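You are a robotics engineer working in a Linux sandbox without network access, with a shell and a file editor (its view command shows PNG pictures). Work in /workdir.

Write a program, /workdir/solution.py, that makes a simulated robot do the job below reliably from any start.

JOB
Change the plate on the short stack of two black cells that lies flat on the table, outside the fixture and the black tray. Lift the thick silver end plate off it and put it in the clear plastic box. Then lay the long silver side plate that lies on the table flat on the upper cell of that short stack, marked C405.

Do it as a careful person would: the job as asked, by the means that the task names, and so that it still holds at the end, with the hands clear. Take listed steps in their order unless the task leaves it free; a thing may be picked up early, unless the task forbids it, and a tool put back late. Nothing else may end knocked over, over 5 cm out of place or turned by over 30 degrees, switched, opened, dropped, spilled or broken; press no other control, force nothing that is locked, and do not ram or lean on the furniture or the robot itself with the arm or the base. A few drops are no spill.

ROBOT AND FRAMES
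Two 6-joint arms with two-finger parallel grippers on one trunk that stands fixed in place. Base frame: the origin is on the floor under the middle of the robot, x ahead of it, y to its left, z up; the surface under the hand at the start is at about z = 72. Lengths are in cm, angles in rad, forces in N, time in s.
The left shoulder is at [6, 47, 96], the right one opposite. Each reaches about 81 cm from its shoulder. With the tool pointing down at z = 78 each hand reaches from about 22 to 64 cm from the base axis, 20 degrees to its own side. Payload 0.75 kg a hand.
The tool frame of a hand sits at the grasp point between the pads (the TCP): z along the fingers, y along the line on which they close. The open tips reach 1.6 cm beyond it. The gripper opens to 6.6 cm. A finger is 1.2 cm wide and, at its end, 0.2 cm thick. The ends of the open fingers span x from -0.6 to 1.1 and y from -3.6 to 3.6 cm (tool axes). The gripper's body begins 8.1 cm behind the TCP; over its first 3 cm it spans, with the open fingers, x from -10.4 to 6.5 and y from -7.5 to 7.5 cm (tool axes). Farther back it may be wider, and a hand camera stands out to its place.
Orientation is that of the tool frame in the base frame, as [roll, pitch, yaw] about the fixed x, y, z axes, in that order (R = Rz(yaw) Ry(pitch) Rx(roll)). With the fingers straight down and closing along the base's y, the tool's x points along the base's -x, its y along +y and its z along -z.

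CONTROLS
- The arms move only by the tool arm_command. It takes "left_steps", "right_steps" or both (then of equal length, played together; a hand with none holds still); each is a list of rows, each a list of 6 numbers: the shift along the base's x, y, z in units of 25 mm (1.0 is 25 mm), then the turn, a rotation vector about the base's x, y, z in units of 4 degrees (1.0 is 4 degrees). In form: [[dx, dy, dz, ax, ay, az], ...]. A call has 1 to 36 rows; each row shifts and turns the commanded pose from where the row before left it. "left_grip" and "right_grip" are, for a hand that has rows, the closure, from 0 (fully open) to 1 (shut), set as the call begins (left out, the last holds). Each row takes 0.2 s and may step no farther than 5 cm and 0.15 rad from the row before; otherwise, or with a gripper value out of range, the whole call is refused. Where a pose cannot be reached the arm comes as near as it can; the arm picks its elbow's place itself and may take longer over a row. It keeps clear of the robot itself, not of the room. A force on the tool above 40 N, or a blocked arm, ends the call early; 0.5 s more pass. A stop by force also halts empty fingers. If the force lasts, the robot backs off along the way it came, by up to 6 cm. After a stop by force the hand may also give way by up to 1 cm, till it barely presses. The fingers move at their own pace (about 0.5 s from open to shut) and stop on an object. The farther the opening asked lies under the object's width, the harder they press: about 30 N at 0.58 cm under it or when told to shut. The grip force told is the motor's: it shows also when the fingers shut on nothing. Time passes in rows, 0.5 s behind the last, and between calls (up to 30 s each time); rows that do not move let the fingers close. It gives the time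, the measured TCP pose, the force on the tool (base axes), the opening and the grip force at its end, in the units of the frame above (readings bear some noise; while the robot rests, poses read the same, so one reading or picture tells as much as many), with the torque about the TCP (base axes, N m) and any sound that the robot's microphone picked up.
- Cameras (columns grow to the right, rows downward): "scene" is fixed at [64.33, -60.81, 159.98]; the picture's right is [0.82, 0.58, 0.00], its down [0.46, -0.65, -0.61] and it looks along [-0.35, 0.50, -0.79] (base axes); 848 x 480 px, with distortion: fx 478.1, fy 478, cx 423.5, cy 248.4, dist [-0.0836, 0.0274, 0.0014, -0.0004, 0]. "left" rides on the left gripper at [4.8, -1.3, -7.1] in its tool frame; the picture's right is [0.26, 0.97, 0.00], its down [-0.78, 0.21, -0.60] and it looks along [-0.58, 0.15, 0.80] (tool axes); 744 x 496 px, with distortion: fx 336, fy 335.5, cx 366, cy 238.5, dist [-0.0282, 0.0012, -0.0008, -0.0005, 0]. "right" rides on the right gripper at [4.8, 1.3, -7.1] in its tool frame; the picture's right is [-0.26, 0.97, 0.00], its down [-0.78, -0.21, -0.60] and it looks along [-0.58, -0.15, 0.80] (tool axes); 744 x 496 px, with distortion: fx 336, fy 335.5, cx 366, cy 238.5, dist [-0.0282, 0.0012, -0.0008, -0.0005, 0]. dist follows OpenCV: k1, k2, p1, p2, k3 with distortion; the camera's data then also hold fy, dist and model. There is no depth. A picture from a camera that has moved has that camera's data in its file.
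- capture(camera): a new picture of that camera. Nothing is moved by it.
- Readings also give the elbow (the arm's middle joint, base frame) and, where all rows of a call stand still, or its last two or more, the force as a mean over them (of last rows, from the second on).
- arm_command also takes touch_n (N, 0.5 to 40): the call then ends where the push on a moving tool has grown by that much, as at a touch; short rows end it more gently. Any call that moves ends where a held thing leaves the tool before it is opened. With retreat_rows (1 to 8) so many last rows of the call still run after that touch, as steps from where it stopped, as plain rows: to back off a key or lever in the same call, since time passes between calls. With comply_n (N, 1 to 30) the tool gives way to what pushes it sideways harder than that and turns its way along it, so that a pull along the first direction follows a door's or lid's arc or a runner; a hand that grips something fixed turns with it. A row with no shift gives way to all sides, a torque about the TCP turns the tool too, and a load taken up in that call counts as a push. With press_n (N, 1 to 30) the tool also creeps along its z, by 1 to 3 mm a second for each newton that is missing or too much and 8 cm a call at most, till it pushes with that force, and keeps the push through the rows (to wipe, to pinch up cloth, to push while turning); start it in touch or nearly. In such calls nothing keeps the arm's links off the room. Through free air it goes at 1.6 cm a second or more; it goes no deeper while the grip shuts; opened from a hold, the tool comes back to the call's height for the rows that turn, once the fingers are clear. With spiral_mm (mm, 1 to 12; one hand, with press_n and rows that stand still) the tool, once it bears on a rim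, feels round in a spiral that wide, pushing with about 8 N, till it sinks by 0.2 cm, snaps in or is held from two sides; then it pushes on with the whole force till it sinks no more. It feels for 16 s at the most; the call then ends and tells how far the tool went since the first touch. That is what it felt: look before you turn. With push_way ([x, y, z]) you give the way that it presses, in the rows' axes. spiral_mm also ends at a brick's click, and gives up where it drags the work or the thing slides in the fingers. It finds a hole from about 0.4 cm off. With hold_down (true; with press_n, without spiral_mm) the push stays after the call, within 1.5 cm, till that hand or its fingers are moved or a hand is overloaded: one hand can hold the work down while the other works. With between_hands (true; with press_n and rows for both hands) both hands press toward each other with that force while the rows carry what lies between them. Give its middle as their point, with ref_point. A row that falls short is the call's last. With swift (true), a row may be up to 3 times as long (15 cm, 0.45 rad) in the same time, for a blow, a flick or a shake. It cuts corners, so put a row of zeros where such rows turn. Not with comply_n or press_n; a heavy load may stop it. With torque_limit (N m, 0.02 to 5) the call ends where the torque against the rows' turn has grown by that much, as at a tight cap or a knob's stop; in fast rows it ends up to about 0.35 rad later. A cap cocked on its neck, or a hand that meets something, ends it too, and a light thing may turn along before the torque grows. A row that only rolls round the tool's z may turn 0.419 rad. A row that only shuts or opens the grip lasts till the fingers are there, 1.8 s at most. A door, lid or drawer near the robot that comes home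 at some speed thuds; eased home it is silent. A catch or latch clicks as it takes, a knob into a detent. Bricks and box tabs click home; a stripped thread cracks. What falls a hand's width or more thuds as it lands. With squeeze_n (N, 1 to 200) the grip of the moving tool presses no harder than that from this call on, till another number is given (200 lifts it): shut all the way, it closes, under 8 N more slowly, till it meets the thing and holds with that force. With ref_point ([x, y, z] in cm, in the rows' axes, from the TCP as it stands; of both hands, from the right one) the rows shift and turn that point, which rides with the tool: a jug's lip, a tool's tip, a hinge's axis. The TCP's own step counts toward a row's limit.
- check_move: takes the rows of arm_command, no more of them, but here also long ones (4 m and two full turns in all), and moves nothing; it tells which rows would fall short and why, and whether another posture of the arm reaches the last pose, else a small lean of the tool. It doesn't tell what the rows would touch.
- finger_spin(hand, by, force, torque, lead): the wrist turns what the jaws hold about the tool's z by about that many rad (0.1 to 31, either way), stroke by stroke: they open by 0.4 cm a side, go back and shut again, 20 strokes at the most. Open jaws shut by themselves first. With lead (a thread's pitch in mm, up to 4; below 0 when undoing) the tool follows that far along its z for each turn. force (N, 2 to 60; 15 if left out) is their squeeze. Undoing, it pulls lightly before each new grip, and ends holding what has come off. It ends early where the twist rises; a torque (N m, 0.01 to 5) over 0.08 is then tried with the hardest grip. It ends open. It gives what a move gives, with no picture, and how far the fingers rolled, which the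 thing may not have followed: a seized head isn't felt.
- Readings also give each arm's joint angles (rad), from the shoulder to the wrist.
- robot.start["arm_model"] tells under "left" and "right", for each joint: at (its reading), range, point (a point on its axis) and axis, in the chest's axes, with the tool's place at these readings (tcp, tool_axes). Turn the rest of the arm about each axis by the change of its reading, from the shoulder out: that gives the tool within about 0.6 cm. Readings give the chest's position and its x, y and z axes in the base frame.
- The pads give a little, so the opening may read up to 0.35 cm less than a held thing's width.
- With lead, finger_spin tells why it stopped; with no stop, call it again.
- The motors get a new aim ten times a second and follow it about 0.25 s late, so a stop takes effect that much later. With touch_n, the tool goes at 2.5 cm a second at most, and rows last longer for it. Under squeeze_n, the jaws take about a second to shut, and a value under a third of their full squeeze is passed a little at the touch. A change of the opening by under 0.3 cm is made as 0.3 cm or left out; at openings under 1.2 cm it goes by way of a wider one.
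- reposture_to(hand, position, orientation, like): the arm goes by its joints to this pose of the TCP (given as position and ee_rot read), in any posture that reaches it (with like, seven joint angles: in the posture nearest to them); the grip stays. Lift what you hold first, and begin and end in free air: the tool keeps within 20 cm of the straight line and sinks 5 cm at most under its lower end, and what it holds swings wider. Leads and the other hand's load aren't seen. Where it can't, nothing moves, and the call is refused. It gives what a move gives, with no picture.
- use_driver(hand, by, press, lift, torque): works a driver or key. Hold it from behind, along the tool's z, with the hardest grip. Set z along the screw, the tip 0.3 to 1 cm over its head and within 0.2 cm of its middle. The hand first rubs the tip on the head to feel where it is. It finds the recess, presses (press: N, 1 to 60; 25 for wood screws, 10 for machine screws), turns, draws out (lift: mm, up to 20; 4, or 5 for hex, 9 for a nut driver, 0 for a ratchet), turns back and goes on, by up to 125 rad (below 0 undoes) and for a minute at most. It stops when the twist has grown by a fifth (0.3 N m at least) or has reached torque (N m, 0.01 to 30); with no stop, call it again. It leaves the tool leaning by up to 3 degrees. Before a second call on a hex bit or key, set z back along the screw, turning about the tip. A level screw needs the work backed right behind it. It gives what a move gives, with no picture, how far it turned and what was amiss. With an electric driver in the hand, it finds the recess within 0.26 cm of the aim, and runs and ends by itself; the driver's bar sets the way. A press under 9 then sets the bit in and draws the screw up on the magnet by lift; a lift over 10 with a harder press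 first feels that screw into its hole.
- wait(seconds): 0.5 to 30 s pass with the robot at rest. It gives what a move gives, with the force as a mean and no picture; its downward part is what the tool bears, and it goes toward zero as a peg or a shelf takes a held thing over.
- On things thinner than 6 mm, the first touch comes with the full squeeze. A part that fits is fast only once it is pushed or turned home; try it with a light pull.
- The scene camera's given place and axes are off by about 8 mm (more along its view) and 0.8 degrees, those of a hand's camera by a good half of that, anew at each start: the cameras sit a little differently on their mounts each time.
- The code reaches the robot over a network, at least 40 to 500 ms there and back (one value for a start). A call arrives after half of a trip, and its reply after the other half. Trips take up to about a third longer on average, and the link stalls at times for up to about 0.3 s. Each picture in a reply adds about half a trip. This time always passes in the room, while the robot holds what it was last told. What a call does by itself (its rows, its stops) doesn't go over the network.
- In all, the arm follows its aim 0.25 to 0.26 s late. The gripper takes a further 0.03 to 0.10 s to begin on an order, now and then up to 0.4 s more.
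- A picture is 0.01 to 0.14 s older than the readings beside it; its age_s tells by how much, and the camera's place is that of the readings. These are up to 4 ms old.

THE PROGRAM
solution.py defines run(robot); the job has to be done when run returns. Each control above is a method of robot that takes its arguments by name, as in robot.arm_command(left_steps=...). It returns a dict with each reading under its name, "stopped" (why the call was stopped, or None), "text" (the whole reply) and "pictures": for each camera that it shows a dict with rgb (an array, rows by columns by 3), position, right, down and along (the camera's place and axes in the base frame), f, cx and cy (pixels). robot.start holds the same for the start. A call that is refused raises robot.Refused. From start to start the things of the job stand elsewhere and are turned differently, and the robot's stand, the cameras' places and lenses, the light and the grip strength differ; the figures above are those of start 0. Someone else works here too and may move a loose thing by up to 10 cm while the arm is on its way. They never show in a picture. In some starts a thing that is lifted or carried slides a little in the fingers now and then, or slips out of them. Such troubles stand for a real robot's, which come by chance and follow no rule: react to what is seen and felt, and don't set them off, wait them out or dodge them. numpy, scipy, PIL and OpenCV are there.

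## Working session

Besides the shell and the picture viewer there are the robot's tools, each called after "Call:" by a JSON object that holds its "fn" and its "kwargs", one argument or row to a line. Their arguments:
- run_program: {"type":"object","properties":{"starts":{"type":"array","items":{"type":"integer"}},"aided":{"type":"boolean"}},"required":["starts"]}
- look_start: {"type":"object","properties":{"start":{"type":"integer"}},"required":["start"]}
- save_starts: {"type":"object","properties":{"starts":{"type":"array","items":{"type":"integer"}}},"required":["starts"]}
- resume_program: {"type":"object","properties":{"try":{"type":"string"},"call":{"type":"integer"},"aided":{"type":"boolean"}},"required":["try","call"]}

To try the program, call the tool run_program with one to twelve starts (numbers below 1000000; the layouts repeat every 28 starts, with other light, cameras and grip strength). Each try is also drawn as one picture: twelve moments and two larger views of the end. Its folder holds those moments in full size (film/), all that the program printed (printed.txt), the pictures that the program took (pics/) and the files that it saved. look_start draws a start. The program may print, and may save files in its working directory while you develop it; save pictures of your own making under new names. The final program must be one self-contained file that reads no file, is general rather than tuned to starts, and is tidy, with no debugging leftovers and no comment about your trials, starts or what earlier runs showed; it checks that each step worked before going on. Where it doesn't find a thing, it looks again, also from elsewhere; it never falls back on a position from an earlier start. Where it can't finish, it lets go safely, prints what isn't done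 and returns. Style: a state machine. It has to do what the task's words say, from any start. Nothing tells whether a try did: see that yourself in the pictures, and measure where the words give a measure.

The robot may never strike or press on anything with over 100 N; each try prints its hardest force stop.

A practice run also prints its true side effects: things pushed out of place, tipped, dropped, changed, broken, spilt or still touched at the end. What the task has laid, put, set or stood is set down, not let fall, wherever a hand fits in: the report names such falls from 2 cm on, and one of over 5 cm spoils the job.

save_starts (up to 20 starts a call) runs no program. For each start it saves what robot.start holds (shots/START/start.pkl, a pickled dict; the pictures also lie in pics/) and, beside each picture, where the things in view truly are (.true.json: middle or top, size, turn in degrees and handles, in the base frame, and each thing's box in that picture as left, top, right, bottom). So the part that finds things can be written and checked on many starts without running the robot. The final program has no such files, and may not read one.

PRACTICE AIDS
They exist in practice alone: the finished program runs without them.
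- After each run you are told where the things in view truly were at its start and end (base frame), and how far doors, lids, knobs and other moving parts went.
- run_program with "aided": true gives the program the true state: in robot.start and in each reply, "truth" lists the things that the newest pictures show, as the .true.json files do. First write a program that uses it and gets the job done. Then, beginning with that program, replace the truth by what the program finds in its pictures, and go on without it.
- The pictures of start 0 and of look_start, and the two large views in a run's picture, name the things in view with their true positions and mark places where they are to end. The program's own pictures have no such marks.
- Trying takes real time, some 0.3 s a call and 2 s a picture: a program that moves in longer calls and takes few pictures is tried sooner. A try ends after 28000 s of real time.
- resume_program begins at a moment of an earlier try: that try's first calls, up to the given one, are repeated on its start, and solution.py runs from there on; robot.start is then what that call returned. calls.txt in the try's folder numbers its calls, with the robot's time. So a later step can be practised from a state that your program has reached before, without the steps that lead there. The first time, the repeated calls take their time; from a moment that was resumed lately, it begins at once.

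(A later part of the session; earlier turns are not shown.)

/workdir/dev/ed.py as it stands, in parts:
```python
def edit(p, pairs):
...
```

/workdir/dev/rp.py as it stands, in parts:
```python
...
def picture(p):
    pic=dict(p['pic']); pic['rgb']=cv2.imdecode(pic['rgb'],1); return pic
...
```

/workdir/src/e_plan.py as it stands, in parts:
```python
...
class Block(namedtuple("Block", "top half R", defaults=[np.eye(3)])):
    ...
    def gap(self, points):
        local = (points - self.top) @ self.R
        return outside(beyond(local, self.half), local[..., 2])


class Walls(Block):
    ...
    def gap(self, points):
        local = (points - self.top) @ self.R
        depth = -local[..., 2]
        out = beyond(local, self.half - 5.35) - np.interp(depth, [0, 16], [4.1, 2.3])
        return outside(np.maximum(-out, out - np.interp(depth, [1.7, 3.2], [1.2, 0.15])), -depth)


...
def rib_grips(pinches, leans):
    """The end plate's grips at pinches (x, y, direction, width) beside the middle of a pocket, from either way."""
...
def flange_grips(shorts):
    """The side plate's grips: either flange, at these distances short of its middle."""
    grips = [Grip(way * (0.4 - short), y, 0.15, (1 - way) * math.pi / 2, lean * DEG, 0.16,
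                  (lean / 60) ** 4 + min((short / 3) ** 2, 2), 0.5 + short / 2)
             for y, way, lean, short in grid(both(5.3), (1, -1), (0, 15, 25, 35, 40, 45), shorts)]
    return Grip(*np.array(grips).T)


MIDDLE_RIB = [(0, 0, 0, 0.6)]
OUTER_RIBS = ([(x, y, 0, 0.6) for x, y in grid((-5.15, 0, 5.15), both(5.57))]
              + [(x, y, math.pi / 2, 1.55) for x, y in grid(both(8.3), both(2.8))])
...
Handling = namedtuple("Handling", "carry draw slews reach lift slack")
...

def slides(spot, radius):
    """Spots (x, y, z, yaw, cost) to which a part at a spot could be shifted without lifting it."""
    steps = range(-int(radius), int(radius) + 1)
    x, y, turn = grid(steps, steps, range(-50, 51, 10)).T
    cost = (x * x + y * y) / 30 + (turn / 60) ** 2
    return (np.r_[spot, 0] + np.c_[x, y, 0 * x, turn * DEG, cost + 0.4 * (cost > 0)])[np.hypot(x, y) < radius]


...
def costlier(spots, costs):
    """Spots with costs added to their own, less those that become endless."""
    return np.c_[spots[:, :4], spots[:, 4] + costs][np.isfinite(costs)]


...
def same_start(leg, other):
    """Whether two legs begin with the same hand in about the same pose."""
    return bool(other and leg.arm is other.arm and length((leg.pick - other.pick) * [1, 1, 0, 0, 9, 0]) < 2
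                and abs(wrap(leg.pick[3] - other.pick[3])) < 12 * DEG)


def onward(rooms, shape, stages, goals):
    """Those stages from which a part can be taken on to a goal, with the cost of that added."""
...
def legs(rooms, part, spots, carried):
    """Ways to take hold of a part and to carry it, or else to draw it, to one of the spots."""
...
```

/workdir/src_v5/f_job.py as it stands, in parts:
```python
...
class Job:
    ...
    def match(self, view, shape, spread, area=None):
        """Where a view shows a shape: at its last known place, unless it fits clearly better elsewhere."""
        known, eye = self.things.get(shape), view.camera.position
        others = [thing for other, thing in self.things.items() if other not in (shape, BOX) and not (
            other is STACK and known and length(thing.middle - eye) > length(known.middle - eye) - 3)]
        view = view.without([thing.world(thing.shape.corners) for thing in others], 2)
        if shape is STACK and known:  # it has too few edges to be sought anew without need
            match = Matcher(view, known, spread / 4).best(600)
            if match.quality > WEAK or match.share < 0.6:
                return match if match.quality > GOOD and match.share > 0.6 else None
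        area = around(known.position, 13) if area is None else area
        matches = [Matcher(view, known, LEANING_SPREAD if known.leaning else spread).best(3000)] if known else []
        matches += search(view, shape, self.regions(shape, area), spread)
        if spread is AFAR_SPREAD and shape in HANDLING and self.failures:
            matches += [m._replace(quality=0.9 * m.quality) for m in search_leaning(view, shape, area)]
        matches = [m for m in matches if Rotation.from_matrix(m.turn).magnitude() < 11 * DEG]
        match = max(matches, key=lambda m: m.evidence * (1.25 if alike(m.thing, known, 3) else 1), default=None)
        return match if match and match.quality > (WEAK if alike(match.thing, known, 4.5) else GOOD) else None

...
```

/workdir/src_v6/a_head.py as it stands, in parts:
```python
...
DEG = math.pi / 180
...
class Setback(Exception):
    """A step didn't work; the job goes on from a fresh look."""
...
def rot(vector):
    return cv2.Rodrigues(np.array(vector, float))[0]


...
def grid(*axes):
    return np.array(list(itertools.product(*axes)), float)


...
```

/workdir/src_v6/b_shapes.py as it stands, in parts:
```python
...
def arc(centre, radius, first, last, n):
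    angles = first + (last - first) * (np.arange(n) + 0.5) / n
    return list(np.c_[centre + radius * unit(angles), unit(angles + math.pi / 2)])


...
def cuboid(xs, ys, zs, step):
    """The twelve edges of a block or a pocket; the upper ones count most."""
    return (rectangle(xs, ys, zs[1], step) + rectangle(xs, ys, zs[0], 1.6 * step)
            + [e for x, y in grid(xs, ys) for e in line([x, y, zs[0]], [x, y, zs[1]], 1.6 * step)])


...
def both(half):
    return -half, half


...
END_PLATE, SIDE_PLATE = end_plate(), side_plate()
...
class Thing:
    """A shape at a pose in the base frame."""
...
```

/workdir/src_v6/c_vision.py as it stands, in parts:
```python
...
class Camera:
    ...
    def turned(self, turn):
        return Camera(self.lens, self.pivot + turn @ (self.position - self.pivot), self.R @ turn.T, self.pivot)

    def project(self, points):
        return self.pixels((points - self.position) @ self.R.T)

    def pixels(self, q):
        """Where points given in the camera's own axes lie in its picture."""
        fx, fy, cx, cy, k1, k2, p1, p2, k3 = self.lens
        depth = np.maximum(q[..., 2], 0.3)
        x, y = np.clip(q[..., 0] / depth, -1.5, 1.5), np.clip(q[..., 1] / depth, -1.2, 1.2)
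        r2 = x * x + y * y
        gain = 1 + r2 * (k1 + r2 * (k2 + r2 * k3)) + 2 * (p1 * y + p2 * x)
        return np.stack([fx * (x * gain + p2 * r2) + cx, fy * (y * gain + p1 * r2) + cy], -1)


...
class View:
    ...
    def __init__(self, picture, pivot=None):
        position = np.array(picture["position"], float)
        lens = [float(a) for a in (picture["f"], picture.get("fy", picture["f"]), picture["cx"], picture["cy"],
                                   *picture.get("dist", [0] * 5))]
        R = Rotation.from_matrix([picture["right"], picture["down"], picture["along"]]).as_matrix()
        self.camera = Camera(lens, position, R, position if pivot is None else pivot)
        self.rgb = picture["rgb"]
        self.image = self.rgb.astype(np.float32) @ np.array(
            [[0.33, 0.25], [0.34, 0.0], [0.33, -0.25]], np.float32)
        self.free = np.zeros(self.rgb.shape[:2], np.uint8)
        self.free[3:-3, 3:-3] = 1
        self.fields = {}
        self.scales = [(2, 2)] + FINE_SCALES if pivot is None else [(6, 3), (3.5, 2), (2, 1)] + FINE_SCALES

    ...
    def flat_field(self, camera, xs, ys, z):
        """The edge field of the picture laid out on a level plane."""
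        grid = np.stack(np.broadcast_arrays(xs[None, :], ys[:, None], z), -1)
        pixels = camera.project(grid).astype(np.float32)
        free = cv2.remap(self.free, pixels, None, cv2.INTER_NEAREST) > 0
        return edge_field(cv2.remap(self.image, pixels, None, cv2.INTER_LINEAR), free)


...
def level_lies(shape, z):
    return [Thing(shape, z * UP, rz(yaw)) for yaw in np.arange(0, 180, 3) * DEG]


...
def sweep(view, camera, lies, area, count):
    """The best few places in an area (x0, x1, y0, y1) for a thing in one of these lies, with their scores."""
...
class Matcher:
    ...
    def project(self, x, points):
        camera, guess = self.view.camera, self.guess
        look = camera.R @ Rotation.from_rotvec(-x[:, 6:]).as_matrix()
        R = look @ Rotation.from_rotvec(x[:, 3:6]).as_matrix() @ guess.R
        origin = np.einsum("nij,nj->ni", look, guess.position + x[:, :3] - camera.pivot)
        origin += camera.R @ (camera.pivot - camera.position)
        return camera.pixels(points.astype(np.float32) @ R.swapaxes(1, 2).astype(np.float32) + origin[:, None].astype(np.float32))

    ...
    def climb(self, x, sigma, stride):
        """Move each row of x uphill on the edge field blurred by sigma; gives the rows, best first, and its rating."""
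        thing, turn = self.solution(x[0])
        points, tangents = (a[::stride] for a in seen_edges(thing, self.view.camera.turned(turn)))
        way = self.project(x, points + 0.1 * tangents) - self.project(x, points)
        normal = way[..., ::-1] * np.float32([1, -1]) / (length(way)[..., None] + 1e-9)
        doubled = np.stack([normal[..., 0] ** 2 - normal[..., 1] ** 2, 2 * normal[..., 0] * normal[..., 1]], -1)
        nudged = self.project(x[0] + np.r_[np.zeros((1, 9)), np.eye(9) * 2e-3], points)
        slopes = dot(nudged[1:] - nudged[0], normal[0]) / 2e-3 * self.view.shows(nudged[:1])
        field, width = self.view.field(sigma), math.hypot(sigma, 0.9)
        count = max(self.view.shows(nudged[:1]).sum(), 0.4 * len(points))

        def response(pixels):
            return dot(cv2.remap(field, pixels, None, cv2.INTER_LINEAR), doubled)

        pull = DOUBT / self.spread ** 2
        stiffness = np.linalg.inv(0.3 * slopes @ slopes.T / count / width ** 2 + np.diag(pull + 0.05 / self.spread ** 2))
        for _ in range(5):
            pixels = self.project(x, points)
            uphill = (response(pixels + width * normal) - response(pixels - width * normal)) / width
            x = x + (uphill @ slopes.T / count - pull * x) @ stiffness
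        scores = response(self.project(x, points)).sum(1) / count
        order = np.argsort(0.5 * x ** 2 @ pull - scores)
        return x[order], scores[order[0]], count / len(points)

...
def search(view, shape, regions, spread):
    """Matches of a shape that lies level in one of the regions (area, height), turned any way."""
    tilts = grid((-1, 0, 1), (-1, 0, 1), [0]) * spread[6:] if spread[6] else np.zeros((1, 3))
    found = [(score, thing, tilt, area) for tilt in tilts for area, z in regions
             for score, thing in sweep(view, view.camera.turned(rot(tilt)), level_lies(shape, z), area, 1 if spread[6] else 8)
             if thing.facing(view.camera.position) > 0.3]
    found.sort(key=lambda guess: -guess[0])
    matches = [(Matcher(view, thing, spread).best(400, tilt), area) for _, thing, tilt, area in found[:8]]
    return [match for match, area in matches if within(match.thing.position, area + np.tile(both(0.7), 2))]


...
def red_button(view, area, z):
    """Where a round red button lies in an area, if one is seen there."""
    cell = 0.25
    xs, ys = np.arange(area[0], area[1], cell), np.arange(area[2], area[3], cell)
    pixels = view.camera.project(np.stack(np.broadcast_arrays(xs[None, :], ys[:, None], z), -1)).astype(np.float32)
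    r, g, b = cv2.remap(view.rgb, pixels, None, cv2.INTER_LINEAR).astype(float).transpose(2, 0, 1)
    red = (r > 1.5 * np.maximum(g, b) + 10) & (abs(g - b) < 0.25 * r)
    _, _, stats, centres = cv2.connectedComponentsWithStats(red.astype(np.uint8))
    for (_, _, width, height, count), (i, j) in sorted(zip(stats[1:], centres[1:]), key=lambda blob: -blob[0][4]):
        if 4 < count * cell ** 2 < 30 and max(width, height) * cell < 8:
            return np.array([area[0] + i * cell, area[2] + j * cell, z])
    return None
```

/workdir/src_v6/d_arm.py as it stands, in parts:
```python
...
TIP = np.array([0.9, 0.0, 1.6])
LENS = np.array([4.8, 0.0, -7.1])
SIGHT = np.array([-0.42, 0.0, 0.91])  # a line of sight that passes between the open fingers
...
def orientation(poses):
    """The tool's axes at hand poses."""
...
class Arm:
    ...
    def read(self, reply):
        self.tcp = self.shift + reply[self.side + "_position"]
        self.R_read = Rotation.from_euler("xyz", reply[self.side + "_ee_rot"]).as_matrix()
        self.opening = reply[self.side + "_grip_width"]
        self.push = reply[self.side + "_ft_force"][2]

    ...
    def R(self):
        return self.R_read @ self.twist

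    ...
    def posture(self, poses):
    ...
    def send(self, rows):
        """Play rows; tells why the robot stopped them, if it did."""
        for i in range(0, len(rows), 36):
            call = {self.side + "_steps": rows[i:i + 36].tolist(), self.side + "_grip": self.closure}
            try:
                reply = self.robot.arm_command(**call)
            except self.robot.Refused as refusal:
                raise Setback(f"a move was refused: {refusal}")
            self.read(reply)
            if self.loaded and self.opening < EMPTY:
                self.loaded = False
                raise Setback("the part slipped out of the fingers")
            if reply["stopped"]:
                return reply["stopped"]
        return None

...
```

```bash
cd /workdir; awk 'length>120 {print FILENAME":"FNR": "length": "$0}' src/*.py; python3 -m pyflakes --version 2>&1 | head -1; python3 - <<'EOF'
import ast,re,collections
s=''.join(open(f'/workdir/src/{n}.py').read() for n in ('a_head','b_shapes','c_vision','d_arm','e_plan','f_job'))
t=ast.parse(s)
names=collections.Counter(re.findall(r'[A-Za-z_][A-Za-z_0-9]*',s))
for n in ast.walk(t):
    if isinstance(n,(ast.FunctionDef,ast.ClassDef)) and names[n.name]<2: print('unused def',n.name)
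    if isinstance(n,ast.Name) and isinstance(n.ctx,ast.Store) and names[n.id]<2: print('unused name',n.id)
    if isinstance(n,ast.Attribute) and isinstance(n.ctx,ast.Store) and names[n.attr]<2: print('unused attr',n.attr)
for f in ast.walk(t):
    if isinstance(f,ast.FunctionDef):
        loads={n.id for n in ast.walk(f) if isinstance(n,ast.Name) and isinstance(n.ctx,ast.Load)}
        stores={n.id for n in ast.walk(f) if isinstance(n,ast.Name) and isinstance(n.ctx,ast.Store)}|{a.arg for a in f.args.args}
        u=stores-loads-{'_','self'}
        if u: print(f.name,u)
EOF
```

```text
src/b_shapes.py:58: 122:     for xs, ys in itertools.product([(-bar, -cross[1]), both(cross[0]), (cross[1], bar)], [(-inner, -rib), (rib, inner)]):
src/b_shapes.py:71: 122:     edges += [e for x, y in grid(both(far) + both(near), both(row)) for e in arc([x, y, sheet], hole, 0, 2 * math.pi, 10)]
src/b_shapes.py:72: 126:     blocks = [(both(end), both(width), (0, sheet))] + [(both(end), ys, (0, top)) for ys in ((-width, -inner), (inner, width))]
src/c_vision.py:137: 127:         for i, j, height, angle in np.c_[points[:, :2] / cell + pad, points[:, 2] / 0.75, angles].round().astype(int).tolist():
src/c_vision.py:143: 128:         found.append((scores[k, j, i], Thing(shape, lies[k].position + [area[0] + i * cell, area[2] + j * cell, 0], lies[k].R)))
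src/c_vision.py:171: 130:         return camera.pixels(points.astype(np.float32) @ R.swapaxes(1, 2).astype(np.float32) + origin[:, None].astype(np.float32))
src/c_vision.py:192: 121:         stiffness = np.linalg.inv(0.3 * slopes @ slopes.T / count / width ** 2 + np.diag(pull + 0.05 / self.spread ** 2))
src/c_vision.py:217: 126:              for score, thing in sweep(view, view.camera.turned(rot(tilt)), level_lies(shape, z), area, 1 if spread[6] else 8)
src/d_arm.py:140: 125:         pace = np.interp(self.posture(poses).reach, *(([48, 53.5], [2.6, 0.5]) if self.loaded else ([51, 55.5], [3.5, 0.5])))
src/e_plan.py:68: 125: HANDLING = {END_PLATE: Handling(rib_grips(MIDDLE_RIB, range(5, 40, 5)), rib_grips(MIDDLE_RIB + OUTER_RIBS, range(10, 45, 5)),
src/e_plan.py:70: 124:             SIDE_PLATE: Handling(flange_grips((0, 2, 3, 4)), flange_grips(range(-12, 13, 3)), np.zeros(1), 56.5, 56.5, 3.5)}
src/e_plan.py:156: 122:         beside = [np.where(obstacle.top[2] > spots[:, 2:3] + 0.5, obstacle.gap(column), 9) for obstacle in self.obstacles]
src/f_job.py:43: 123:     matches = sorted((m for m in matches if Rotation.from_matrix(m.turn).magnitude() < 11 * DEG), key=weight, reverse=True)
src/f_job.py:269: 123:             options += legs(rooms, part, onward(rooms, self.shape, slides(part.spot, 6.5) + [0, 0, 0, 0, 1], spots), False)
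src/f_job.py:283: 123:             return leg.cost - same_start(leg, self.leg) + 0.7 * sum(same_start(leg, failed) for _, failed in self.failures)
src/f_job.py:311: 123:         poses[:, :3] = thing.position - np.einsum("nij,nj->ni", orientation(poses), LENS + distance[:, None] * SIGHT - TIP)
python3.13: No module named pyflakes
sweep {'score'}
```

```bash
cd /workdir; cat > /tmp/e3.py <<'EOF'
exec(open('/workdir/dev/ed.py').read())
edit('src/b_shapes.py',[
('''    for xs, ys in itertools.product([(-bar, -cross[1]), both(cross[0]), (cross[1], bar)], [(-inner, -rib), (rib, inner)]):
        edges += cuboid(xs, ys, (floor, 2), 1.2)
''','''    for xs in ((-bar, -cross[1]), both(cross[0]), (cross[1], bar)):
        edges += [e for ys in ((-inner, -rib), (rib, inner)) for e in cuboid(xs, ys, (floor, 2), 1.2)]
'''),
('''    edges += [e for x, y in grid(both(far) + both(near), both(row)) for e in arc([x, y, sheet], hole, 0, 2 * math.pi, 10)]
    blocks = [(both(end), both(width), (0, sheet))] + [(both(end), ys, (0, top)) for ys in ((-width, -inner), (inner, width))]
''','''    for x, y in grid(both(far) + both(near), both(row)):
        edges += arc([x, y, sheet], hole, 0, 2 * math.pi, 10)
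    blocks = [(both(end), both(width), (0, sheet))]
    blocks += [(both(end), ys, (0, top)) for ys in ((-width, -inner), (inner, width))]
'''),
])
edit('src/c_vision.py',[
('''        for i, j, height, angle in np.c_[points[:, :2] / cell + pad, points[:, 2] / 0.75, angles].round().astype(int).tolist():
''','''        samples = np.c_[points[:, :2] / cell + pad, points[:, 2] / 0.75, angles].round().astype(int)
        for i, j, height, angle in samples.tolist():
'''),
('''        found.append((scores[k, j, i], Thing(shape, lies[k].position + [area[0] + i * cell, area[2] + j * cell, 0], lies[k].R)))
''','''        position = lies[k].position + [area[0] + i * cell, area[2] + j * cell, 0]
        found.append((scores[k, j, i], Thing(shape, position, lies[k].R)))
'''),
('''        return camera.pixels(points.astype(np.float32) @ R.swapaxes(1, 2).astype(np.float32) + origin[:, None].astype(np.float32))
''','''        return camera.pixels(np.float32(points) @ np.float32(R.swapaxes(1, 2)) + np.float32(origin[:, None]))
'''),
('''        stiffness = np.linalg.inv(0.3 * slopes @ slopes.T / count / width ** 2 + np.diag(pull + 0.05 / self.spread ** 2))
''','''        stiffness = 0.3 * slopes @ slopes.T / count / width ** 2 + np.diag(pull + 0.05 / self.spread ** 2)
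        give = np.linalg.inv(stiffness)
'''),
('- pull * x) @ stiffness','- pull * x) @ give'),
('''    found = [(score, thing, tilt, area) for tilt in tilts for area, z in regions
             for score, thing in sweep(view, view.camera.turned(rot(tilt)), level_lies(shape, z), area, 1 if spread[6] else 8)
''','''    count = 1 if spread[6] else 8
    found = [(score, thing, tilt, area) for tilt in tilts for area, z in regions
             for score, thing in sweep(view, view.camera.turned(rot(tilt)), level_lies(shape, z), area, count)
'''),
('''        grid = np.stack(np.broadcast_arrays(xs[None, :], ys[:, None], z), -1)
        pixels = camera.project(grid).astype(np.float32)
''','''        pixels = camera.plane(xs, ys, z)
'''),
('''    def pixels(self, q):''','''    def plane(self, xs, ys, z):
        """Where the points of a level grid lie in the picture."""
        return np.float32(self.project(np.stack(np.broadcast_arrays(xs[None, :], ys[:, None], z), -1)))

    def pixels(self, q):'''),
('''    pixels = view.camera.project(np.stack(np.broadcast_arrays(xs[None, :], ys[:, None], z), -1)).astype(np.float32)
    r, g, b = cv2.remap(view.rgb, pixels, None''','''    r, g, b = cv2.remap(view.rgb, view.camera.plane(xs, ys, z), None'''),
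('''        self.image = self.rgb.astype(np.float32) @ np.array(
            [[0.33, 0.25], [0.34, 0.0], [0.33, -0.25]], np.float32)
''','''        self.image = np.float32(self.rgb) @ np.float32([[0.33, 0.25], [0.34, 0.0], [0.33, -0.25]])  # grey and hue
'''),
])
edit('src/d_arm.py',[
('''        pace = np.interp(self.posture(poses).reach, *(([48, 53.5], [2.6, 0.5]) if self.loaded else ([51, 55.5], [3.5, 0.5])))
''','''        reaches, paces = ([48, 53.5], [2.6, 0.5]) if self.loaded else ([51, 55.5], [3.5, 0.5])
        pace = np.interp(self.posture(poses).reach, reaches, paces)
'''),
('raise Setback(f"a move was refused: {refusal}")','raise Setback(f"a move was refused: {refusal}") from refusal'),
])
edit('src/e_plan.py',[
(('HANDLING = {END_PLATE','def slides'),'''HANDLING = {
    END_PLATE: Handling(carry=rib_grips(MIDDLE_RIB, range(5, 40, 5)),
                        draw=rib_grips(MIDDLE_RIB + OUTER_RIBS, range(10, 45, 5)),
                        slews=np.arange(-10, 11, 5) * DEG, reach=54.5, lift=51.0, slack=5.0),
    SIDE_PLATE: Handling(carry=flange_grips((0, 2, 3, 4)), draw=flange_grips(range(-12, 13, 3)),
                         slews=np.zeros(1), reach=56.5, lift=56.5, slack=3.5),
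}


'''),
('''        beside = [np.where(obstacle.top[2] > spots[:, 2:3] + 0.5, obstacle.gap(column), 9) for obstacle in self.obstacles]
''','''        beside = [np.where(block.top[2] > spots[:, 2:3] + 0.5, block.gap(column), 9) for block in self.obstacles]
'''),
])
edit('src/f_job.py',[
('''    matches = sorted((m for m in matches if Rotation.from_matrix(m.turn).magnitude() < 11 * DEG), key=weight, reverse=True)
''','''    matches = [m for m in matches if Rotation.from_matrix(m.turn).magnitude() < 11 * DEG]
    matches.sort(key=weight, reverse=True)
'''),
('''            options += legs(rooms, part, onward(rooms, self.shape, slides(part.spot, 6.5) + [0, 0, 0, 0, 1], spots), False)
''','''            stages = costlier(nearby := slides(part.spot, 6.5), np.ones(len(nearby)))
            options += legs(rooms, part, onward(rooms, self.shape, stages, spots), False)
'''.replace("costlier(nearby := slides(part.spot, 6.5), np.ones(len(nearby)))","slides(part.spot, 6.5) + [0, 0, 0, 0, 1]")),
('''            return leg.cost - same_start(leg, self.leg) + 0.7 * sum(same_start(leg, failed) for _, failed in self.failures)
''','''            failures = sum(same_start(leg, failed) for _, failed in self.failures)
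            return leg.cost - same_start(leg, self.leg) + 0.7 * failures
'''),
('''        poses[:, :3] = thing.position - np.einsum("nij,nj->ni", orientation(poses), LENS + distance[:, None] * SIGHT - TIP)
''','''        focus = LENS + distance[:, None] * SIGHT - TIP
        poses[:, :3] = thing.position - np.einsum("nij,nj->ni", orientation(poses), focus)
'''),
])
EOF
python3 /tmp/e3.py; ./build.sh; awk 'length>120 {print FILENAME":"FNR": "length": "$0}' src/*.py; ls dev; cat dev/s1.py | head -60
```

```text
1526 solution.py
a1.py
a2.py
an1.py
c1.py
diag.py
ed.py
ex1.py
ex2.py
ex3.py
ex4.py
ex5.py
ex6.py
exp1.py
fr.py
fr2.py
fr3.py
h1.py
h2.py
hx.py
j1.py
j2.py
kin.py
l1.py
lay.py
ld.py
ld2.py
lib.py
mkexp.py
p1.py
plates.pkl
rp.py
s1.py
s2.py
s3.py
s4.py
sl.py
sl2.py
t1.py
t2.py
t3.py
t4.py
t5.py
tools.py
v1.py
vis.py
exec(open('/workdir/dev/rp.py').read())
def shot(s):
    d=pickle.load(open(f'/workdir/shots/{s}/start.pkl','rb')); tl=json.load(open(f'/workdir/shots/{s}/pics/000_scene.true.json'))
    if isinstance(tl,dict): tl=tl.get('things',tl)
    return d,truth_things(tl)
def scene(d):
    arms=[Arm(Fake(d),s) for s in('left','right')]
    return View(d['pictures']['scene']).without([b for a in arms for b in a.bodies()],4)
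if __name__=='__main__':
  for s in map(int,sys.argv[1:] or range(40)):
    d,T=shot(s); v=scene(d); out=f'{s:2d}'; F={}; t0=time.time()
    for sh in(END_PLATE,STACK,BOX,SIDE_PLATE):
        reg=[(around(F[END_PLATE],4),TABLE)] if sh is STACK else [(WORK_AREA,z) for z in([TABLE,STACK_TOP] if sh is END_PLATE else [TABLE])]
        m=search(v.without([t.world(t.shape.corners) for t in F.values() if t.shape is not BOX],1),sh,reg,np.array([1,1,1,0,0,2*DEG,0,0,0]))
        ray=m.thing.position-v.camera.position; tr=T[sh]; p=m.thing.position+ray*(tr.position[2]-m.thing.position[2])/ray[2]; F[sh]=m.thing
        if sh is END_PLATE: e0=p-tr.position
        dy=wrap(m.thing.yaw-tr.yaw,math.pi)/DEG; ok=length((p-tr.position)[:2])<4.2 and abs(dy)<4
        out+=f' | {sh.name[:4]} q{m.quality:.2f} dz{m.thing.position[2]-tr.position[2]:4.1f} {(p-tr.position-e0*(sh is not END_PLATE))[:2].round(1)} {dy:.0f}{"" if ok else " BAD"}'.ljust(40)
    print(out,'%.1f'%(time.time()-t0),flush=True)
```

Call:
{"fn": "run_program", "kwargs": {
  "starts": [52,53,54,55,56,57,58,59,60,61,62,63],
  "aided": true
}}

```text
start 52: the program ran to its end; ended at 171 s after 73 calls; force stops 1, the hardest at 40 N; side effects: none; picture: runs/033_start52/film.png
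truly, at the start (base frame, cm): end plate middle [59.8, -3.0, 82.0], turned -90.0 degrees; reject box middle [43.8, -28.9, 80.1], turned 9.0 degrees; side plate middle [59.5, 23.1, 72.8], turned -56.0 degrees; battery cell middle [58.0, -2.8, 78.7], turned 0.0 degrees
truly, at the end (base frame, cm): end plate middle [41.5, -28.7, 73.4], turned 9.0 degrees; reject box middle [43.8, -28.9, 80.1], turned 9.0 degrees; side plate middle [59.5, 23.1, 72.8], turned -56.0 degrees; battery cell middle [58.0, -2.8, 78.7], turned 0.0 degrees; battery cell middle [58.0, -2.8, 74.2], turned 0.0 degrees
truly, parts that move: tall yellow clamp slides from 0 (shut) to 20 (open) mm: 0 at the start, 0 to 0 on the way, 0 at the end; short yellow clamp slides from 0 (shut) to 20 (open) mm: 0 at the start, 0 to 0 on the way, 0 at the end; near black pusher slides from 0 (shut) to 20 (open) mm: 0 at the start, 0 to 0 on the way, 0 at the end; red stop button slides from 0 (shut) to 8 (open) mm: 0 at the start, 0 to 0 on the way, 0 at the end
 18 (right hand): the force on the tool passed its limit at 40 N (the readin
Setback: the right arm has no clear way.
Setback: the right arm has no clear way.
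Setback: the right arm has no clear way.
Setback: the right arm has no clear way.
Setback: the right arm has no clear way.
Setback: the right arm has no clear way.
Setback: the right arm has no clear way.
Setback: the right arm has no clear way.
Setback: the right arm has no clear way.
Setback: the right arm has no clear way.
Setback: the right arm has no clear way.
Setback: the right arm has no clear way.
Setback: the right arm has no clear way.
Setback: the right arm has no clear way.
Not done: the side plate isn't laid on the stack.
calls 73 pics 13 t 171.2 cpu 47 legs 2

start 53: the program ran to its end; ended at 356 s after 153 calls; force stops 0; side effects: end plate was dropped, not set down; end plate was let fall 14 cm into its place; picture: runs/033_start53/film.png
truly, at the start (base frame, cm): end plate middle [59.8, 2.0, 82.0], turned -90.0 degrees; reject box middle [45.1, -24.0, 80.1], turned -5.0 degrees; side plate middle [41.5, 26.4, 72.8], turned 35.0 degrees; battery cell middle [58.0, 2.2, 78.7], turned 0.0 degrees
truly, at the end (base frame, cm): end plate middle [45.4, -23.5, 73.4], turned -4.0 degrees; reject box middle [45.1, -24.0, 80.1], turned -5.0 degrees; side plate middle [58.4, 1.7, 81.8], turned -3.0 degrees; battery cell middle [58.0, 2.2, 78.7], turned 0.0 degrees
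truly, parts that move: tall yellow clamp slides from 0 (shut) to 20 (open) mm: 0 at the start, 0 to 0 on the way, 0 at the end; short yellow clamp slides from 0 (shut) to 20 (open) mm: 0 at the start, 0 to 0 on the way, 0 at the end; red stop button slides from 0 (shut) to 8 (open) mm: 0 at the start, 0 to 0 on the way, 0 at the end; near black pusher slides from 0 (shut) to 20 (open) mm: 0 at the start, 0 to 0 on the way, 0 at the end; rear clamp switch turns from 0 (shut) to 90 (open) degrees: 0 at the start, 0 to 0 on the way, 0 at the end; front clamp switch turns from 0 (shut) to 90 (open) degrees: 0 at the start, 0 to 0 on the way, 0 at the end; side clamp switch turns from 0 (shut) to 90 (open) degrees: 0 at the start, 0 to 0 on the way, 0 at the end
   STOP 107 stopped in row 6 (right hand): the held thing left the tool; the commanded pose is now the
   SOUND 107 ['heard: thud']
Setback: the part slipped out of the fingers.
Not done as asked: the end plate slipped and fell into its place instead of being set down.
calls 153 pics 29 t 355.8 cpu 102 legs 4

start 54: the program ran to its end; ended at 270 s after 122 calls; force stops 0; side effects: none; picture: runs/033_start54/film.png
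truly, at the start (base frame, cm): end plate middle [54.8, -8.0, 82.0], turned -90.0 degrees; reject box middle [38.0, -30.0, 80.1], turned 0.0 degrees; side plate middle [45.5, 13.3, 72.8], turned 13.0 degrees; battery cell middle [53.0, -7.8, 78.7], turned 0.0 degrees; battery cell middle [53.0, -7.8, 74.2], turned 0.0 degrees
truly, at the end (base frame, cm): end plate middle [38.2, -29.6, 73.4], turned -180.0 degrees; reject box middle [38.0, -30.0, 80.1], turned 0.0 degrees; side plate middle [52.9, -8.2, 81.8], turned -174.0 degrees; battery cell middle [53.0, -7.8, 78.7], turned 0.0 degrees
truly, parts that move: tall yellow clamp slides from 0 (shut) to 20 (open) mm: 0 at the start, 0 to 0 on the way, 0 at the end; short yellow clamp slides from 0 (shut) to 20 (open) mm: 0 at the start, 0 to 0 on the way, 0 at the end; near black pusher slides from 0 (shut) to 20 (open) mm: 0 at the start, 0 to 0 on the way, 0 at the end; red stop button slides from 0 (shut) to 8 (open) mm: 0 at the start, 0 to 0 on the way, 0 at the end; rear clamp switch turns from 0 (shut) to 90 (open) degrees: 0 at the start, 0 to 0 on the way, 0 at the end; front clamp switch turns from 0 (shut) to 90 (open) degrees: 0 at the start, 0 to 0 on the way, 0 at the end; side clamp switch turns from 0 (shut) to 90 (open) degrees: 0 at the start, 0 to 0 on the way, 0 at the end; blue reset button slides from 0 (shut) to 4 (open) mm: -0 at the start, -0 to -0 on the way, -0 at the end

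calls 122 pics 19 t 270.1 cpu 66 legs 3

start 55: the program ran to its end; ended at 238 s after 82 calls; force stops 0; side effects: side plate was dragged, not carried; picture: runs/033_start55/film.png
truly, at the start (base frame, cm): end plate middle [49.8, -3.0, 82.0], turned -90.0 degrees; reject box middle [34.9, -28.8, 80.1], turned 4.0 degrees; side plate middle [30.4, 33.6, 72.8], turned -82.0 degrees; battery cell middle [48.0, -2.8, 78.7], turned 0.0 degrees; battery cell middle [48.0, -2.8, 74.2], turned 0.0 degrees; red stop button middle [45.1, 46.8, 79.1], slid to 0.0 (shut 0.0, open 0.8)
truly, at the end (base frame, cm): end plate middle [36.0, -28.9, 73.4], turned -177.0 degrees; reject box middle [34.9, -28.8, 80.1], turned 4.0 degrees; side plate middle [32.8, 43.1, 72.8], turned -84.0 degrees; battery cell middle [48.0, -2.8, 78.7], turned 0.0 degrees
truly, parts that move: red stop button slides from 0 (shut) to 8 (open) mm: 0 at the start, 0 to 0 on the way, 0 at the end; tall yellow clamp slides from 0 (shut) to 20 (open) mm: 0 at the start, 0 to 0 on the way, 0 at the end; short yellow clamp slides from 0 (shut) to 20 (open) mm: 0 at the start, 0 to 0 on the way, 0 at the end; near black pusher slides from 0 (shut) to 20 (open) mm: 0 at the start, 0 to 0 on the way, 0 at the end; rear clamp switch turns from 0 (shut) to 90 (open) degrees: 0 at the start, 0 to 0 on the way, 0 at the end; front clamp switch turns from 0 (shut) to 90 (open) degrees: 0 at the start, 0 to 0 on the way, 0 at the end; side clamp switch turns from 0 (shut) to 90 (open) degrees: 0 at the start, 0 to 0 on the way, 0 at the end; blue reset button slides from 0 (shut) to 4 (open) mm: -0 at the start, -0 to -0 on the way, -0 at the end
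e fingers.
Setback: the side plate isn't under the hand.
Setback: there is no safe way to move the side plate.
Setback: there is no safe way to move the side plate.
Setback: there is no safe way to move the side plate.
Setback: there is no safe way to move the side plate.
Setback: there is no safe way to move the side plate.
Setback: there is no safe way to move the side plate.
Setback: there is no safe way to move the side plate.
Setback: there is no safe way to move the side plate.
Setback: there is no safe way to move the side plate.
Setback: there is no safe way to move the side plate.
Setback: there is no safe way to move the side plate.
Not done: the side plate isn't laid on the stack.
calls 82 pics 26 t 191.4 cpu 97 legs 2

start 56: the program ran to its end; ended at 284 s after 111 calls; force stops 0; side effects: none; picture: runs/033_start56/film.png
truly, at the start (base frame, cm): end plate middle [54.8, -8.0, 82.0], turned -90.0 degrees; reject box middle [38.0, -30.0, 80.1], turned 0.0 degrees; side plate middle [34.0, 21.1, 72.8], turned 88.0 degrees; battery cell middle [53.0, -7.8, 78.7], turned 0.0 degrees; battery cell middle [53.0, -7.8, 74.2], turned 0.0 degrees
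truly, at the end (base frame, cm): end plate middle [38.2, -28.5, 73.4], turned 1.0 degrees; reject box middle [38.0, -30.0, 80.1], turned 0.0 degrees; side plate middle [52.6, -8.4, 81.8], turned 165.0 degrees; battery cell middle [53.0, -7.8, 78.7], turned 0.0 degrees
truly, parts that move: tall yellow clamp slides from 0 (shut) to 20 (open) mm: 0 at the start, 0 to 0 on the way, 0 at the end; short yellow clamp slides from 0 (shut) to 20 (open) mm: 0 at the start, 0 to 0 on the way, 0 at the end; near black pusher slides from 0 (shut) to 20 (open) mm: 0 at the start, 0 to 0 on the way, 0 at the end; red stop button slides from 0 (shut) to 8 (open) mm: 0 at the start, 0 to 0 on the way, 0 at the end; rear clamp switch turns from 0 (shut) to 90 (open) degrees: 0 at the start, 0 to 0 on the way, 0 at the end; front clamp switch turns from 0 (shut) to 90 (open) degrees: 0 at the start, 0 to 0 on the way, 0 at the end; side clamp switch turns from 0 (shut) to 90 (open) degrees: 0 at the start, 0 to 0 on the way, 0 at the end

calls 111 pics 19 t 283.7 cpu 64 legs 3

start 57: the program ran to its end; ended at 435 s after 187 calls; force stops 1, the hardest at 40 N; side effects: none; picture: runs/033_start57/film.png
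truly, at the start (base frame, cm): end plate middle [59.8, -3.0, 82.0], turned -90.0 degrees; reject box middle [38.5, -29.2, 80.1], turned -8.0 degrees; side plate middle [50.8, 22.9, 72.8], turned 130.0 degrees; battery cell middle [58.0, -2.8, 78.7], turned 0.0 degrees; battery cell middle [58.0, -2.8, 74.2], turned 0.0 degrees
truly, at the end (base frame, cm): end plate middle [38.9, -29.7, 73.4], turned 175.0 degrees; reject box middle [38.5, -29.2, 80.1], turned -8.0 degrees; side plate middle [57.9, -1.9, 81.8], turned 172.0 degrees; battery cell middle [58.0, -2.8, 78.7], turned 0.0 degrees
truly, parts that move: red stop button slides from 0 (shut) to 8 (open) mm: 0 at the start, 0 to 0 on the way, 0 at the end; rear clamp switch turns from 0 (shut) to 90 (open) degrees: 0 at the start, 0 to 0 on the way, 0 at the end; front clamp switch turns from 0 (shut) to 90 (open) degrees: 0 at the start, 0 to 0 on the way, 0 at the end; side clamp switch turns from 0 (shut) to 90 (open) degrees: 0 at the start, 0 to 0 on the way, 0 at the end; console power switch turns from 0 (shut) to 90 (open) degrees: 90 at the start, 90 to 90 on the way, 90 at the end; tall yellow clamp slides from 0 (shut) to 20 (open) mm: 0 at the start, 0 to 0 on the way, 0 at the end; short yellow clamp slides from 0 (shut) to 20 (open) mm: 0 at the start, 0 to 0 on the way, 0 at the end; near black pusher slides from 0 (shut) to 20 (open) mm: 0 at the start, 0 to 0 on the way, 0 at the end
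Setback: the fingers landed on something.
   STOP 70 stopped in row 12 (right hand): the force on the tool passed its limit at 40 N (the readin
Setback: the side plate isn't under the hand.
calls 187 pics 35 t 435.0 cpu 122 legs 5

start 58: the program ran to its end; ended at 533 s after 218 calls; force stops 0; side effects: none; picture: runs/033_start58/film.png
truly, at the start (base frame, cm): end plate middle [59.8, -3.0, 82.0], turned -90.0 degrees; reject box middle [43.0, -25.0, 80.1], turned 0.0 degrees; side plate middle [49.6, 14.7, 72.8], turned 21.0 degrees; battery cell middle [58.0, -2.8, 78.7], turned 0.0 degrees; battery cell middle [58.0, -2.8, 74.2], turned 0.0 degrees
truly, at the end (base frame, cm): end plate middle [45.0, -25.3, 73.4], turned 178.0 degrees; reject box middle [43.0, -25.0, 80.1], turned 0.0 degrees; side plate middle [57.5, -2.3, 81.8], turned -9.0 degrees; battery cell middle [58.0, -2.8, 78.7], turned 0.0 degrees
truly, parts that move: front clamp switch turns from 0 (shut) to 90 (open) degrees: 0 at the start, 0 to 0 on the way, 0 at the end; side clamp switch turns from 0 (shut) to 90 (open) degrees: 0 at the start, 0 to 0 on the way, 0 at the end; blue reset button slides from 0 (shut) to 4 (open) mm: -0 at the start, -0 to -0 on the way, -0 at the end; console power switch turns from 0 (shut) to 90 (open) degrees: 90 at the start, 90 to 90 on the way, 90 at the end; red stop button slides from 0 (shut) to 8 (open) mm: 0 at the start, 0 to 0 on the way, 0 at the end; rear clamp switch turns from 0 (shut) to 90 (open) degrees: 0 at the start, 0 to 0 on the way, 0 at the end; tall yellow clamp slides from 0 (shut) to 20 (open) mm: 0 at the start, 0 to 0 on the way, 0 at the end; short yellow clamp slides from 0 (shut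) to 20 (open) mm: 0 at the start, 0 to 0 on the way, 0 at the end
Setback: the fingers landed on something.
Setback: the fingers landed on something.
Setback: the fingers landed on something.
Setback: the fingers landed on something.
calls 218 pics 41 t 533.1 cpu 133 legs 8

start 59: the program ran to its end; ended at 427 s after 198 calls; force stops 0; side effects: none; picture: runs/033_start59/film.png
truly, at the start (base frame, cm): end plate middle [59.8, 2.0, 82.0], turned -90.0 degrees; reject box middle [43.0, -20.0, 80.1], turned 0.0 degrees; side plate middle [51.3, 34.5, 72.8], turned 178.0 degrees; battery cell middle [58.0, 2.2, 78.7], turned 0.0 degrees
truly, at the end (base frame, cm): end plate middle [51.6, -20.3, 73.4], turned 0.0 degrees; reject box middle [51.1, -20.8, 80.1], turned 0.0 degrees; side plate middle [58.5, 2.2, 81.8], turned -3.0 degrees; battery cell middle [58.0, 2.2, 78.7], turned 0.0 degrees
truly, parts that move: tall yellow clamp slides from 0 (shut) to 20 (open) mm: 0 at the start, 0 to 0 on the way, 0 at the end; red stop button slides from 0 (shut) to 8 (open) mm: 0 at the start, 0 to 0 on the way, 0 at the end; short yellow clamp slides from 0 (shut) to 20 (open) mm: 0 at the start, 0 to 0 on the way, 0 at the end; near black pusher slides from 0 (shut) to 20 (open) mm: 0 at the start, 0 to 0 on the way, 0 at the end; rear clamp switch turns from 0 (shut) to 90 (open) degrees: 0 at the start, 0 to 0 on the way, 0 at the end; front clamp switch turns from 0 (shut) to 90 (open) degrees: 0 at the start, 0 to 0 on the way, 0 at the end; side clamp switch turns from 0 (shut) to 90 (open) degrees: 0 at the start, 0 to 0 on the way, 0 at the end; blue reset button slides from 0 (shut) to 4 (open) mm: -0 at the start,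 -0 to -0 on the way, -0 at the end
Setback: the side plate isn't under the hand.
calls 198 pics 37 t 427.3 cpu 130 legs 5

start 60: the program ran to its end; ended at 330 s after 125 calls; force stops 1, the hardest at 40 N; side effects: none; picture: runs/033_start60/film.png
truly, at the start (base frame, cm): end plate middle [54.8, -3.0, 82.0], turned -90.0 degrees; reject box middle [38.0, -25.0, 80.1], turned 0.0 degrees; side plate middle [54.1, 15.3, 72.8], turned 3.0 degrees; battery cell middle [53.0, -2.8, 78.7], turned 0.0 degrees; battery cell middle [53.0, -2.8, 74.2], turned 0.0 degrees
truly, at the end (base frame, cm): end plate middle [33.4, -22.6, 73.4], turned -1.0 degrees; reject box middle [33.2, -22.9, 80.1], turned -3.0 degrees; side plate middle [53.0, -3.3, 81.8], turned -4.0 degrees; battery cell middle [53.0, -2.8, 78.7], turned 0.0 degrees
truly, parts that move: front clamp switch turns from 0 (shut) to 90 (open) degrees: 0 at the start, 0 to 0 on the way, 0 at the end; side clamp switch turns from 0 (shut) to 90 (open) degrees: 0 at the start, 0 to 0 on the way, 0 at the end; blue reset button slides from 0 (shut) to 4 (open) mm: -0 at the start, -0 to -0 on the way, -0 at the end; console power switch turns from 0 (shut) to 90 (open) degrees: 90 at the start, 90 to 90 on the way, 90 at the end; red stop button slides from 0 (shut) to 8 (open) mm: 0 at the start, 0 to 0 on the way, 0 at the end; rear clamp switch turns from 0 (shut) to 90 (open) degrees: 0 at the start, 0 to 0 on the way, 0 at the end; tall yellow clamp slides from 0 (shut) to 20 (open) mm: 0 at the start, 0 to 0 on the way, 0 at the end; short yellow clamp slides from 0 (shut) to 20 (open) mm: 0 at the start, 0 to 0 on the way, 0 at the end
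   STOP 58 stopped in row 16 (right hand): the force on the tool passed its limit at 40 N (the readin
calls 125 pics 23 t 329.3 cpu 78 legs 3

start 61: the program ran to its end; ended at 577 s after 205 calls; force stops 0; side effects: none; picture: runs/033_start61/film.png
truly, at the start (base frame, cm): end plate middle [59.8, -3.0, 82.0], turned -90.0 degrees; reject box middle [34.8, -26.6, 80.1], turned -89.0 degrees; side plate middle [37.8, 24.3, 72.8], turned -103.0 degrees; battery cell middle [58.0, -2.8, 78.7], turned 0.0 degrees
truly, at the end (base frame, cm): end plate middle [34.7, -26.4, 73.4], turned 92.0 degrees; reject box middle [34.8, -26.6, 80.1], turned -89.0 degrees; side plate middle [58.5, -2.5, 81.8], turned 172.0 degrees; battery cell middle [58.0, -2.8, 78.7], turned 0.0 degrees
truly, parts that move: red stop button slides from 0 (shut) to 8 (open) mm: 0 at the start, 0 to 0 on the way, 0 at the end; rear clamp switch turns from 0 (shut) to 90 (open) degrees: 0 at the start, 0 to 0 on the way, 0 at the end; front clamp switch turns from 0 (shut) to 90 (open) degrees: 0 at the start, 0 to 0 on the way, 0 at the end; side clamp switch turns from 0 (shut) to 90 (open) degrees: 0 at the start, 0 to 0 on the way, 0 at the end; tall yellow clamp slides from 0 (shut) to 20 (open) mm: 0 at the start, 0 to 0 on the way, 0 at the end; short yellow clamp slides from 0 (shut) to 20 (open) mm: 0 at the start, 0 to 0 on the way, 0 at the end; near black pusher slides from 0 (shut) to 20 (open) mm: 0 at the start, 0 to 0 on the way, 0 at the end; far black pusher slides from 0 (shut) to 12 (open) mm: 0 at the start, 0 to 0 on the way, 0 at the end
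   STOP 58 stopped in row 25 (right hand): the held thing left the tool; the commanded pose is now th
Setback: the part slipped out of the fingers.
Setback: the end plate isn't under the hand.
calls 205 pics 42 t 576.0 cpu 153 legs 6

start 62: the program ran to its end; ended at 273 s after 103 calls; force stops 0; side effects: end plate was dropped, not set down; end plate was let fall 20 cm into its place; picture: runs/033_start62/film.png
truly, at the start (base frame, cm): end plate middle [59.7, -8.0, 82.0], turned -90.0 degrees; reject box middle [43.0, -30.0, 80.1], turned 0.0 degrees; side plate middle [39.1, 17.2, 72.8], turned -122.0 degrees; battery cell middle [58.0, -7.8, 78.7], turned 0.0 degrees
truly, at the end (base frame, cm): end plate middle [47.2, -19.8, 73.0], turned 179.0 degrees; reject box middle [51.8, -35.6, 80.1], turned -1.0 degrees; side plate middle [39.1, 17.2, 72.8], turned -122.0 degrees; battery cell middle [58.0, -7.7, 78.7], turned -1.0 degrees
truly, parts that move: red stop button slides from 0 (shut) to 8 (open) mm: 0 at the start, 0 to 0 on the way, 0 at the end; rear clamp switch turns from 0 (shut) to 90 (open) degrees: 0 at the start, 0 to 0 on the way, 0 at the end; front clamp switch turns from 0 (shut) to 90 (open) degrees: 0 at the start, 0 to 0 on the way, 0 at the end; side clamp switch turns from 0 (shut) to 90 (open) degrees: 0 at the start, 0 to 0 on the way, 0 at the end; blue reset button slides from 0 (shut) to 4 (open) mm: -0 at the start, -0 to -0 on the way, -0 at the end; tall yellow clamp slides from 0 (shut) to 20 (open) mm: 0 at the start, 0 to 0 on the way, 0 at the end; short yellow clamp slides from 0 (shut) to 20 (open) mm: 0 at the start, 0 to 0 on the way, 0 at the end; near black pusher slides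 from 0 (shut) to 20 (open) mm: 0 at the start, 0 to 0 on the way, 0 at the end
ay to move the end plate.
Setback: there is no safe way to move the end plate.
Setback: there is no safe way to move the end plate.
Setback: there is no safe way to move the end plate.
Setback: there is no safe way to move the end plate.
Setback: there is no safe way to move the end plate.
Setback: there is no safe way to move the end plate.
Setback: there is no safe way to move the end plate.
Setback: there is no safe way to move the end plate.
Setback: there is no safe way to move the end plate.
Setback: there is no safe way to move the end plate.
Setback: there is no safe way to move the end plate.
Not done: the end plate isn't in the box.
Not done: the side plate isn't laid on the stack.
calls 103 pics 30 t 239.1 cpu 99 legs 3

start 63: the program ran to its end; ended at 774 s after 312 calls; force stops 1, the hardest at 40 N; side effects: side plate was dragged, not carried; picture: runs/033_start63/film.png
truly, at the start (base frame, cm): end plate middle [54.8, -8.0, 82.0], turned -90.0 degrees; reject box middle [38.0, -30.0, 80.1], turned 0.0 degrees; side plate middle [37.3, 14.3, 72.8], turned 127.0 degrees; battery cell middle [53.0, -7.8, 78.7], turned 0.0 degrees; battery cell middle [53.0, -7.8, 74.2], turned 0.0 degrees
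truly, at the end (base frame, cm): end plate middle [40.4, -32.0, 73.4], turned 177.0 degrees; reject box middle [38.0, -30.0, 80.1], turned 0.0 degrees; side plate middle [37.3, 11.7, 72.8], turned 126.0 degrees; battery cell middle [53.0, -7.8, 78.7], turned 0.0 degrees
truly, parts that move: console power switch turns from 0 (shut) to 90 (open) degrees: 90 at the start, 90 to 90 on the way, 90 at the end; red stop button slides from 0 (shut) to 8 (open) mm: 0 at the start, 0 to 0 on the way, 0 at the end; rear clamp switch turns from 0 (shut) to 90 (open) degrees: 0 at the start, 0 to 0 on the way, 0 at the end; front clamp switch turns from 0 (shut) to 90 (open) degrees: 0 at the start, 0 to 0 on the way, 0 at the end; side clamp switch turns from 0 (shut) to 90 (open) degrees: 0 at the start, 0 to 0 on the way, 0 at the end; blue reset button slides from 0 (shut) to 4 (open) mm: -0 at the start, -0 to -0 on the way, -0 at the end; tall yellow clamp slides from 0 (shut) to 20 (open) mm: 0 at the start, 0 to 0 on the way, 0 at the end; short yellow clamp slides from 0 (shut) to 20 (open) mm: 0 at the start, 0 to 0 on the way, 0 at the end
g.
   STOP 76 stopped in row 1 (left hand): the force on the tool passed its limit at 40 N (the readings
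Setback: the fingers landed on something.
Setback: the fingers landed on something.
Setback: the fingers landed on something.
Setback: the fingers landed on something.
Setback: the fingers landed on something.
Setback: the fingers landed on something.
Setback: the fingers landed on something.
Setback: the fingers landed on something.
Setback: the fingers landed on something.
Setback: the fingers landed on something.
Setback: the fingers landed on something.
Setback: the fingers landed on something.
Setback: the fingers landed on something.
Not done: the side plate isn't laid on the stack.
calls 312 pics 63 t 774.2 cpu 261 legs 15
```

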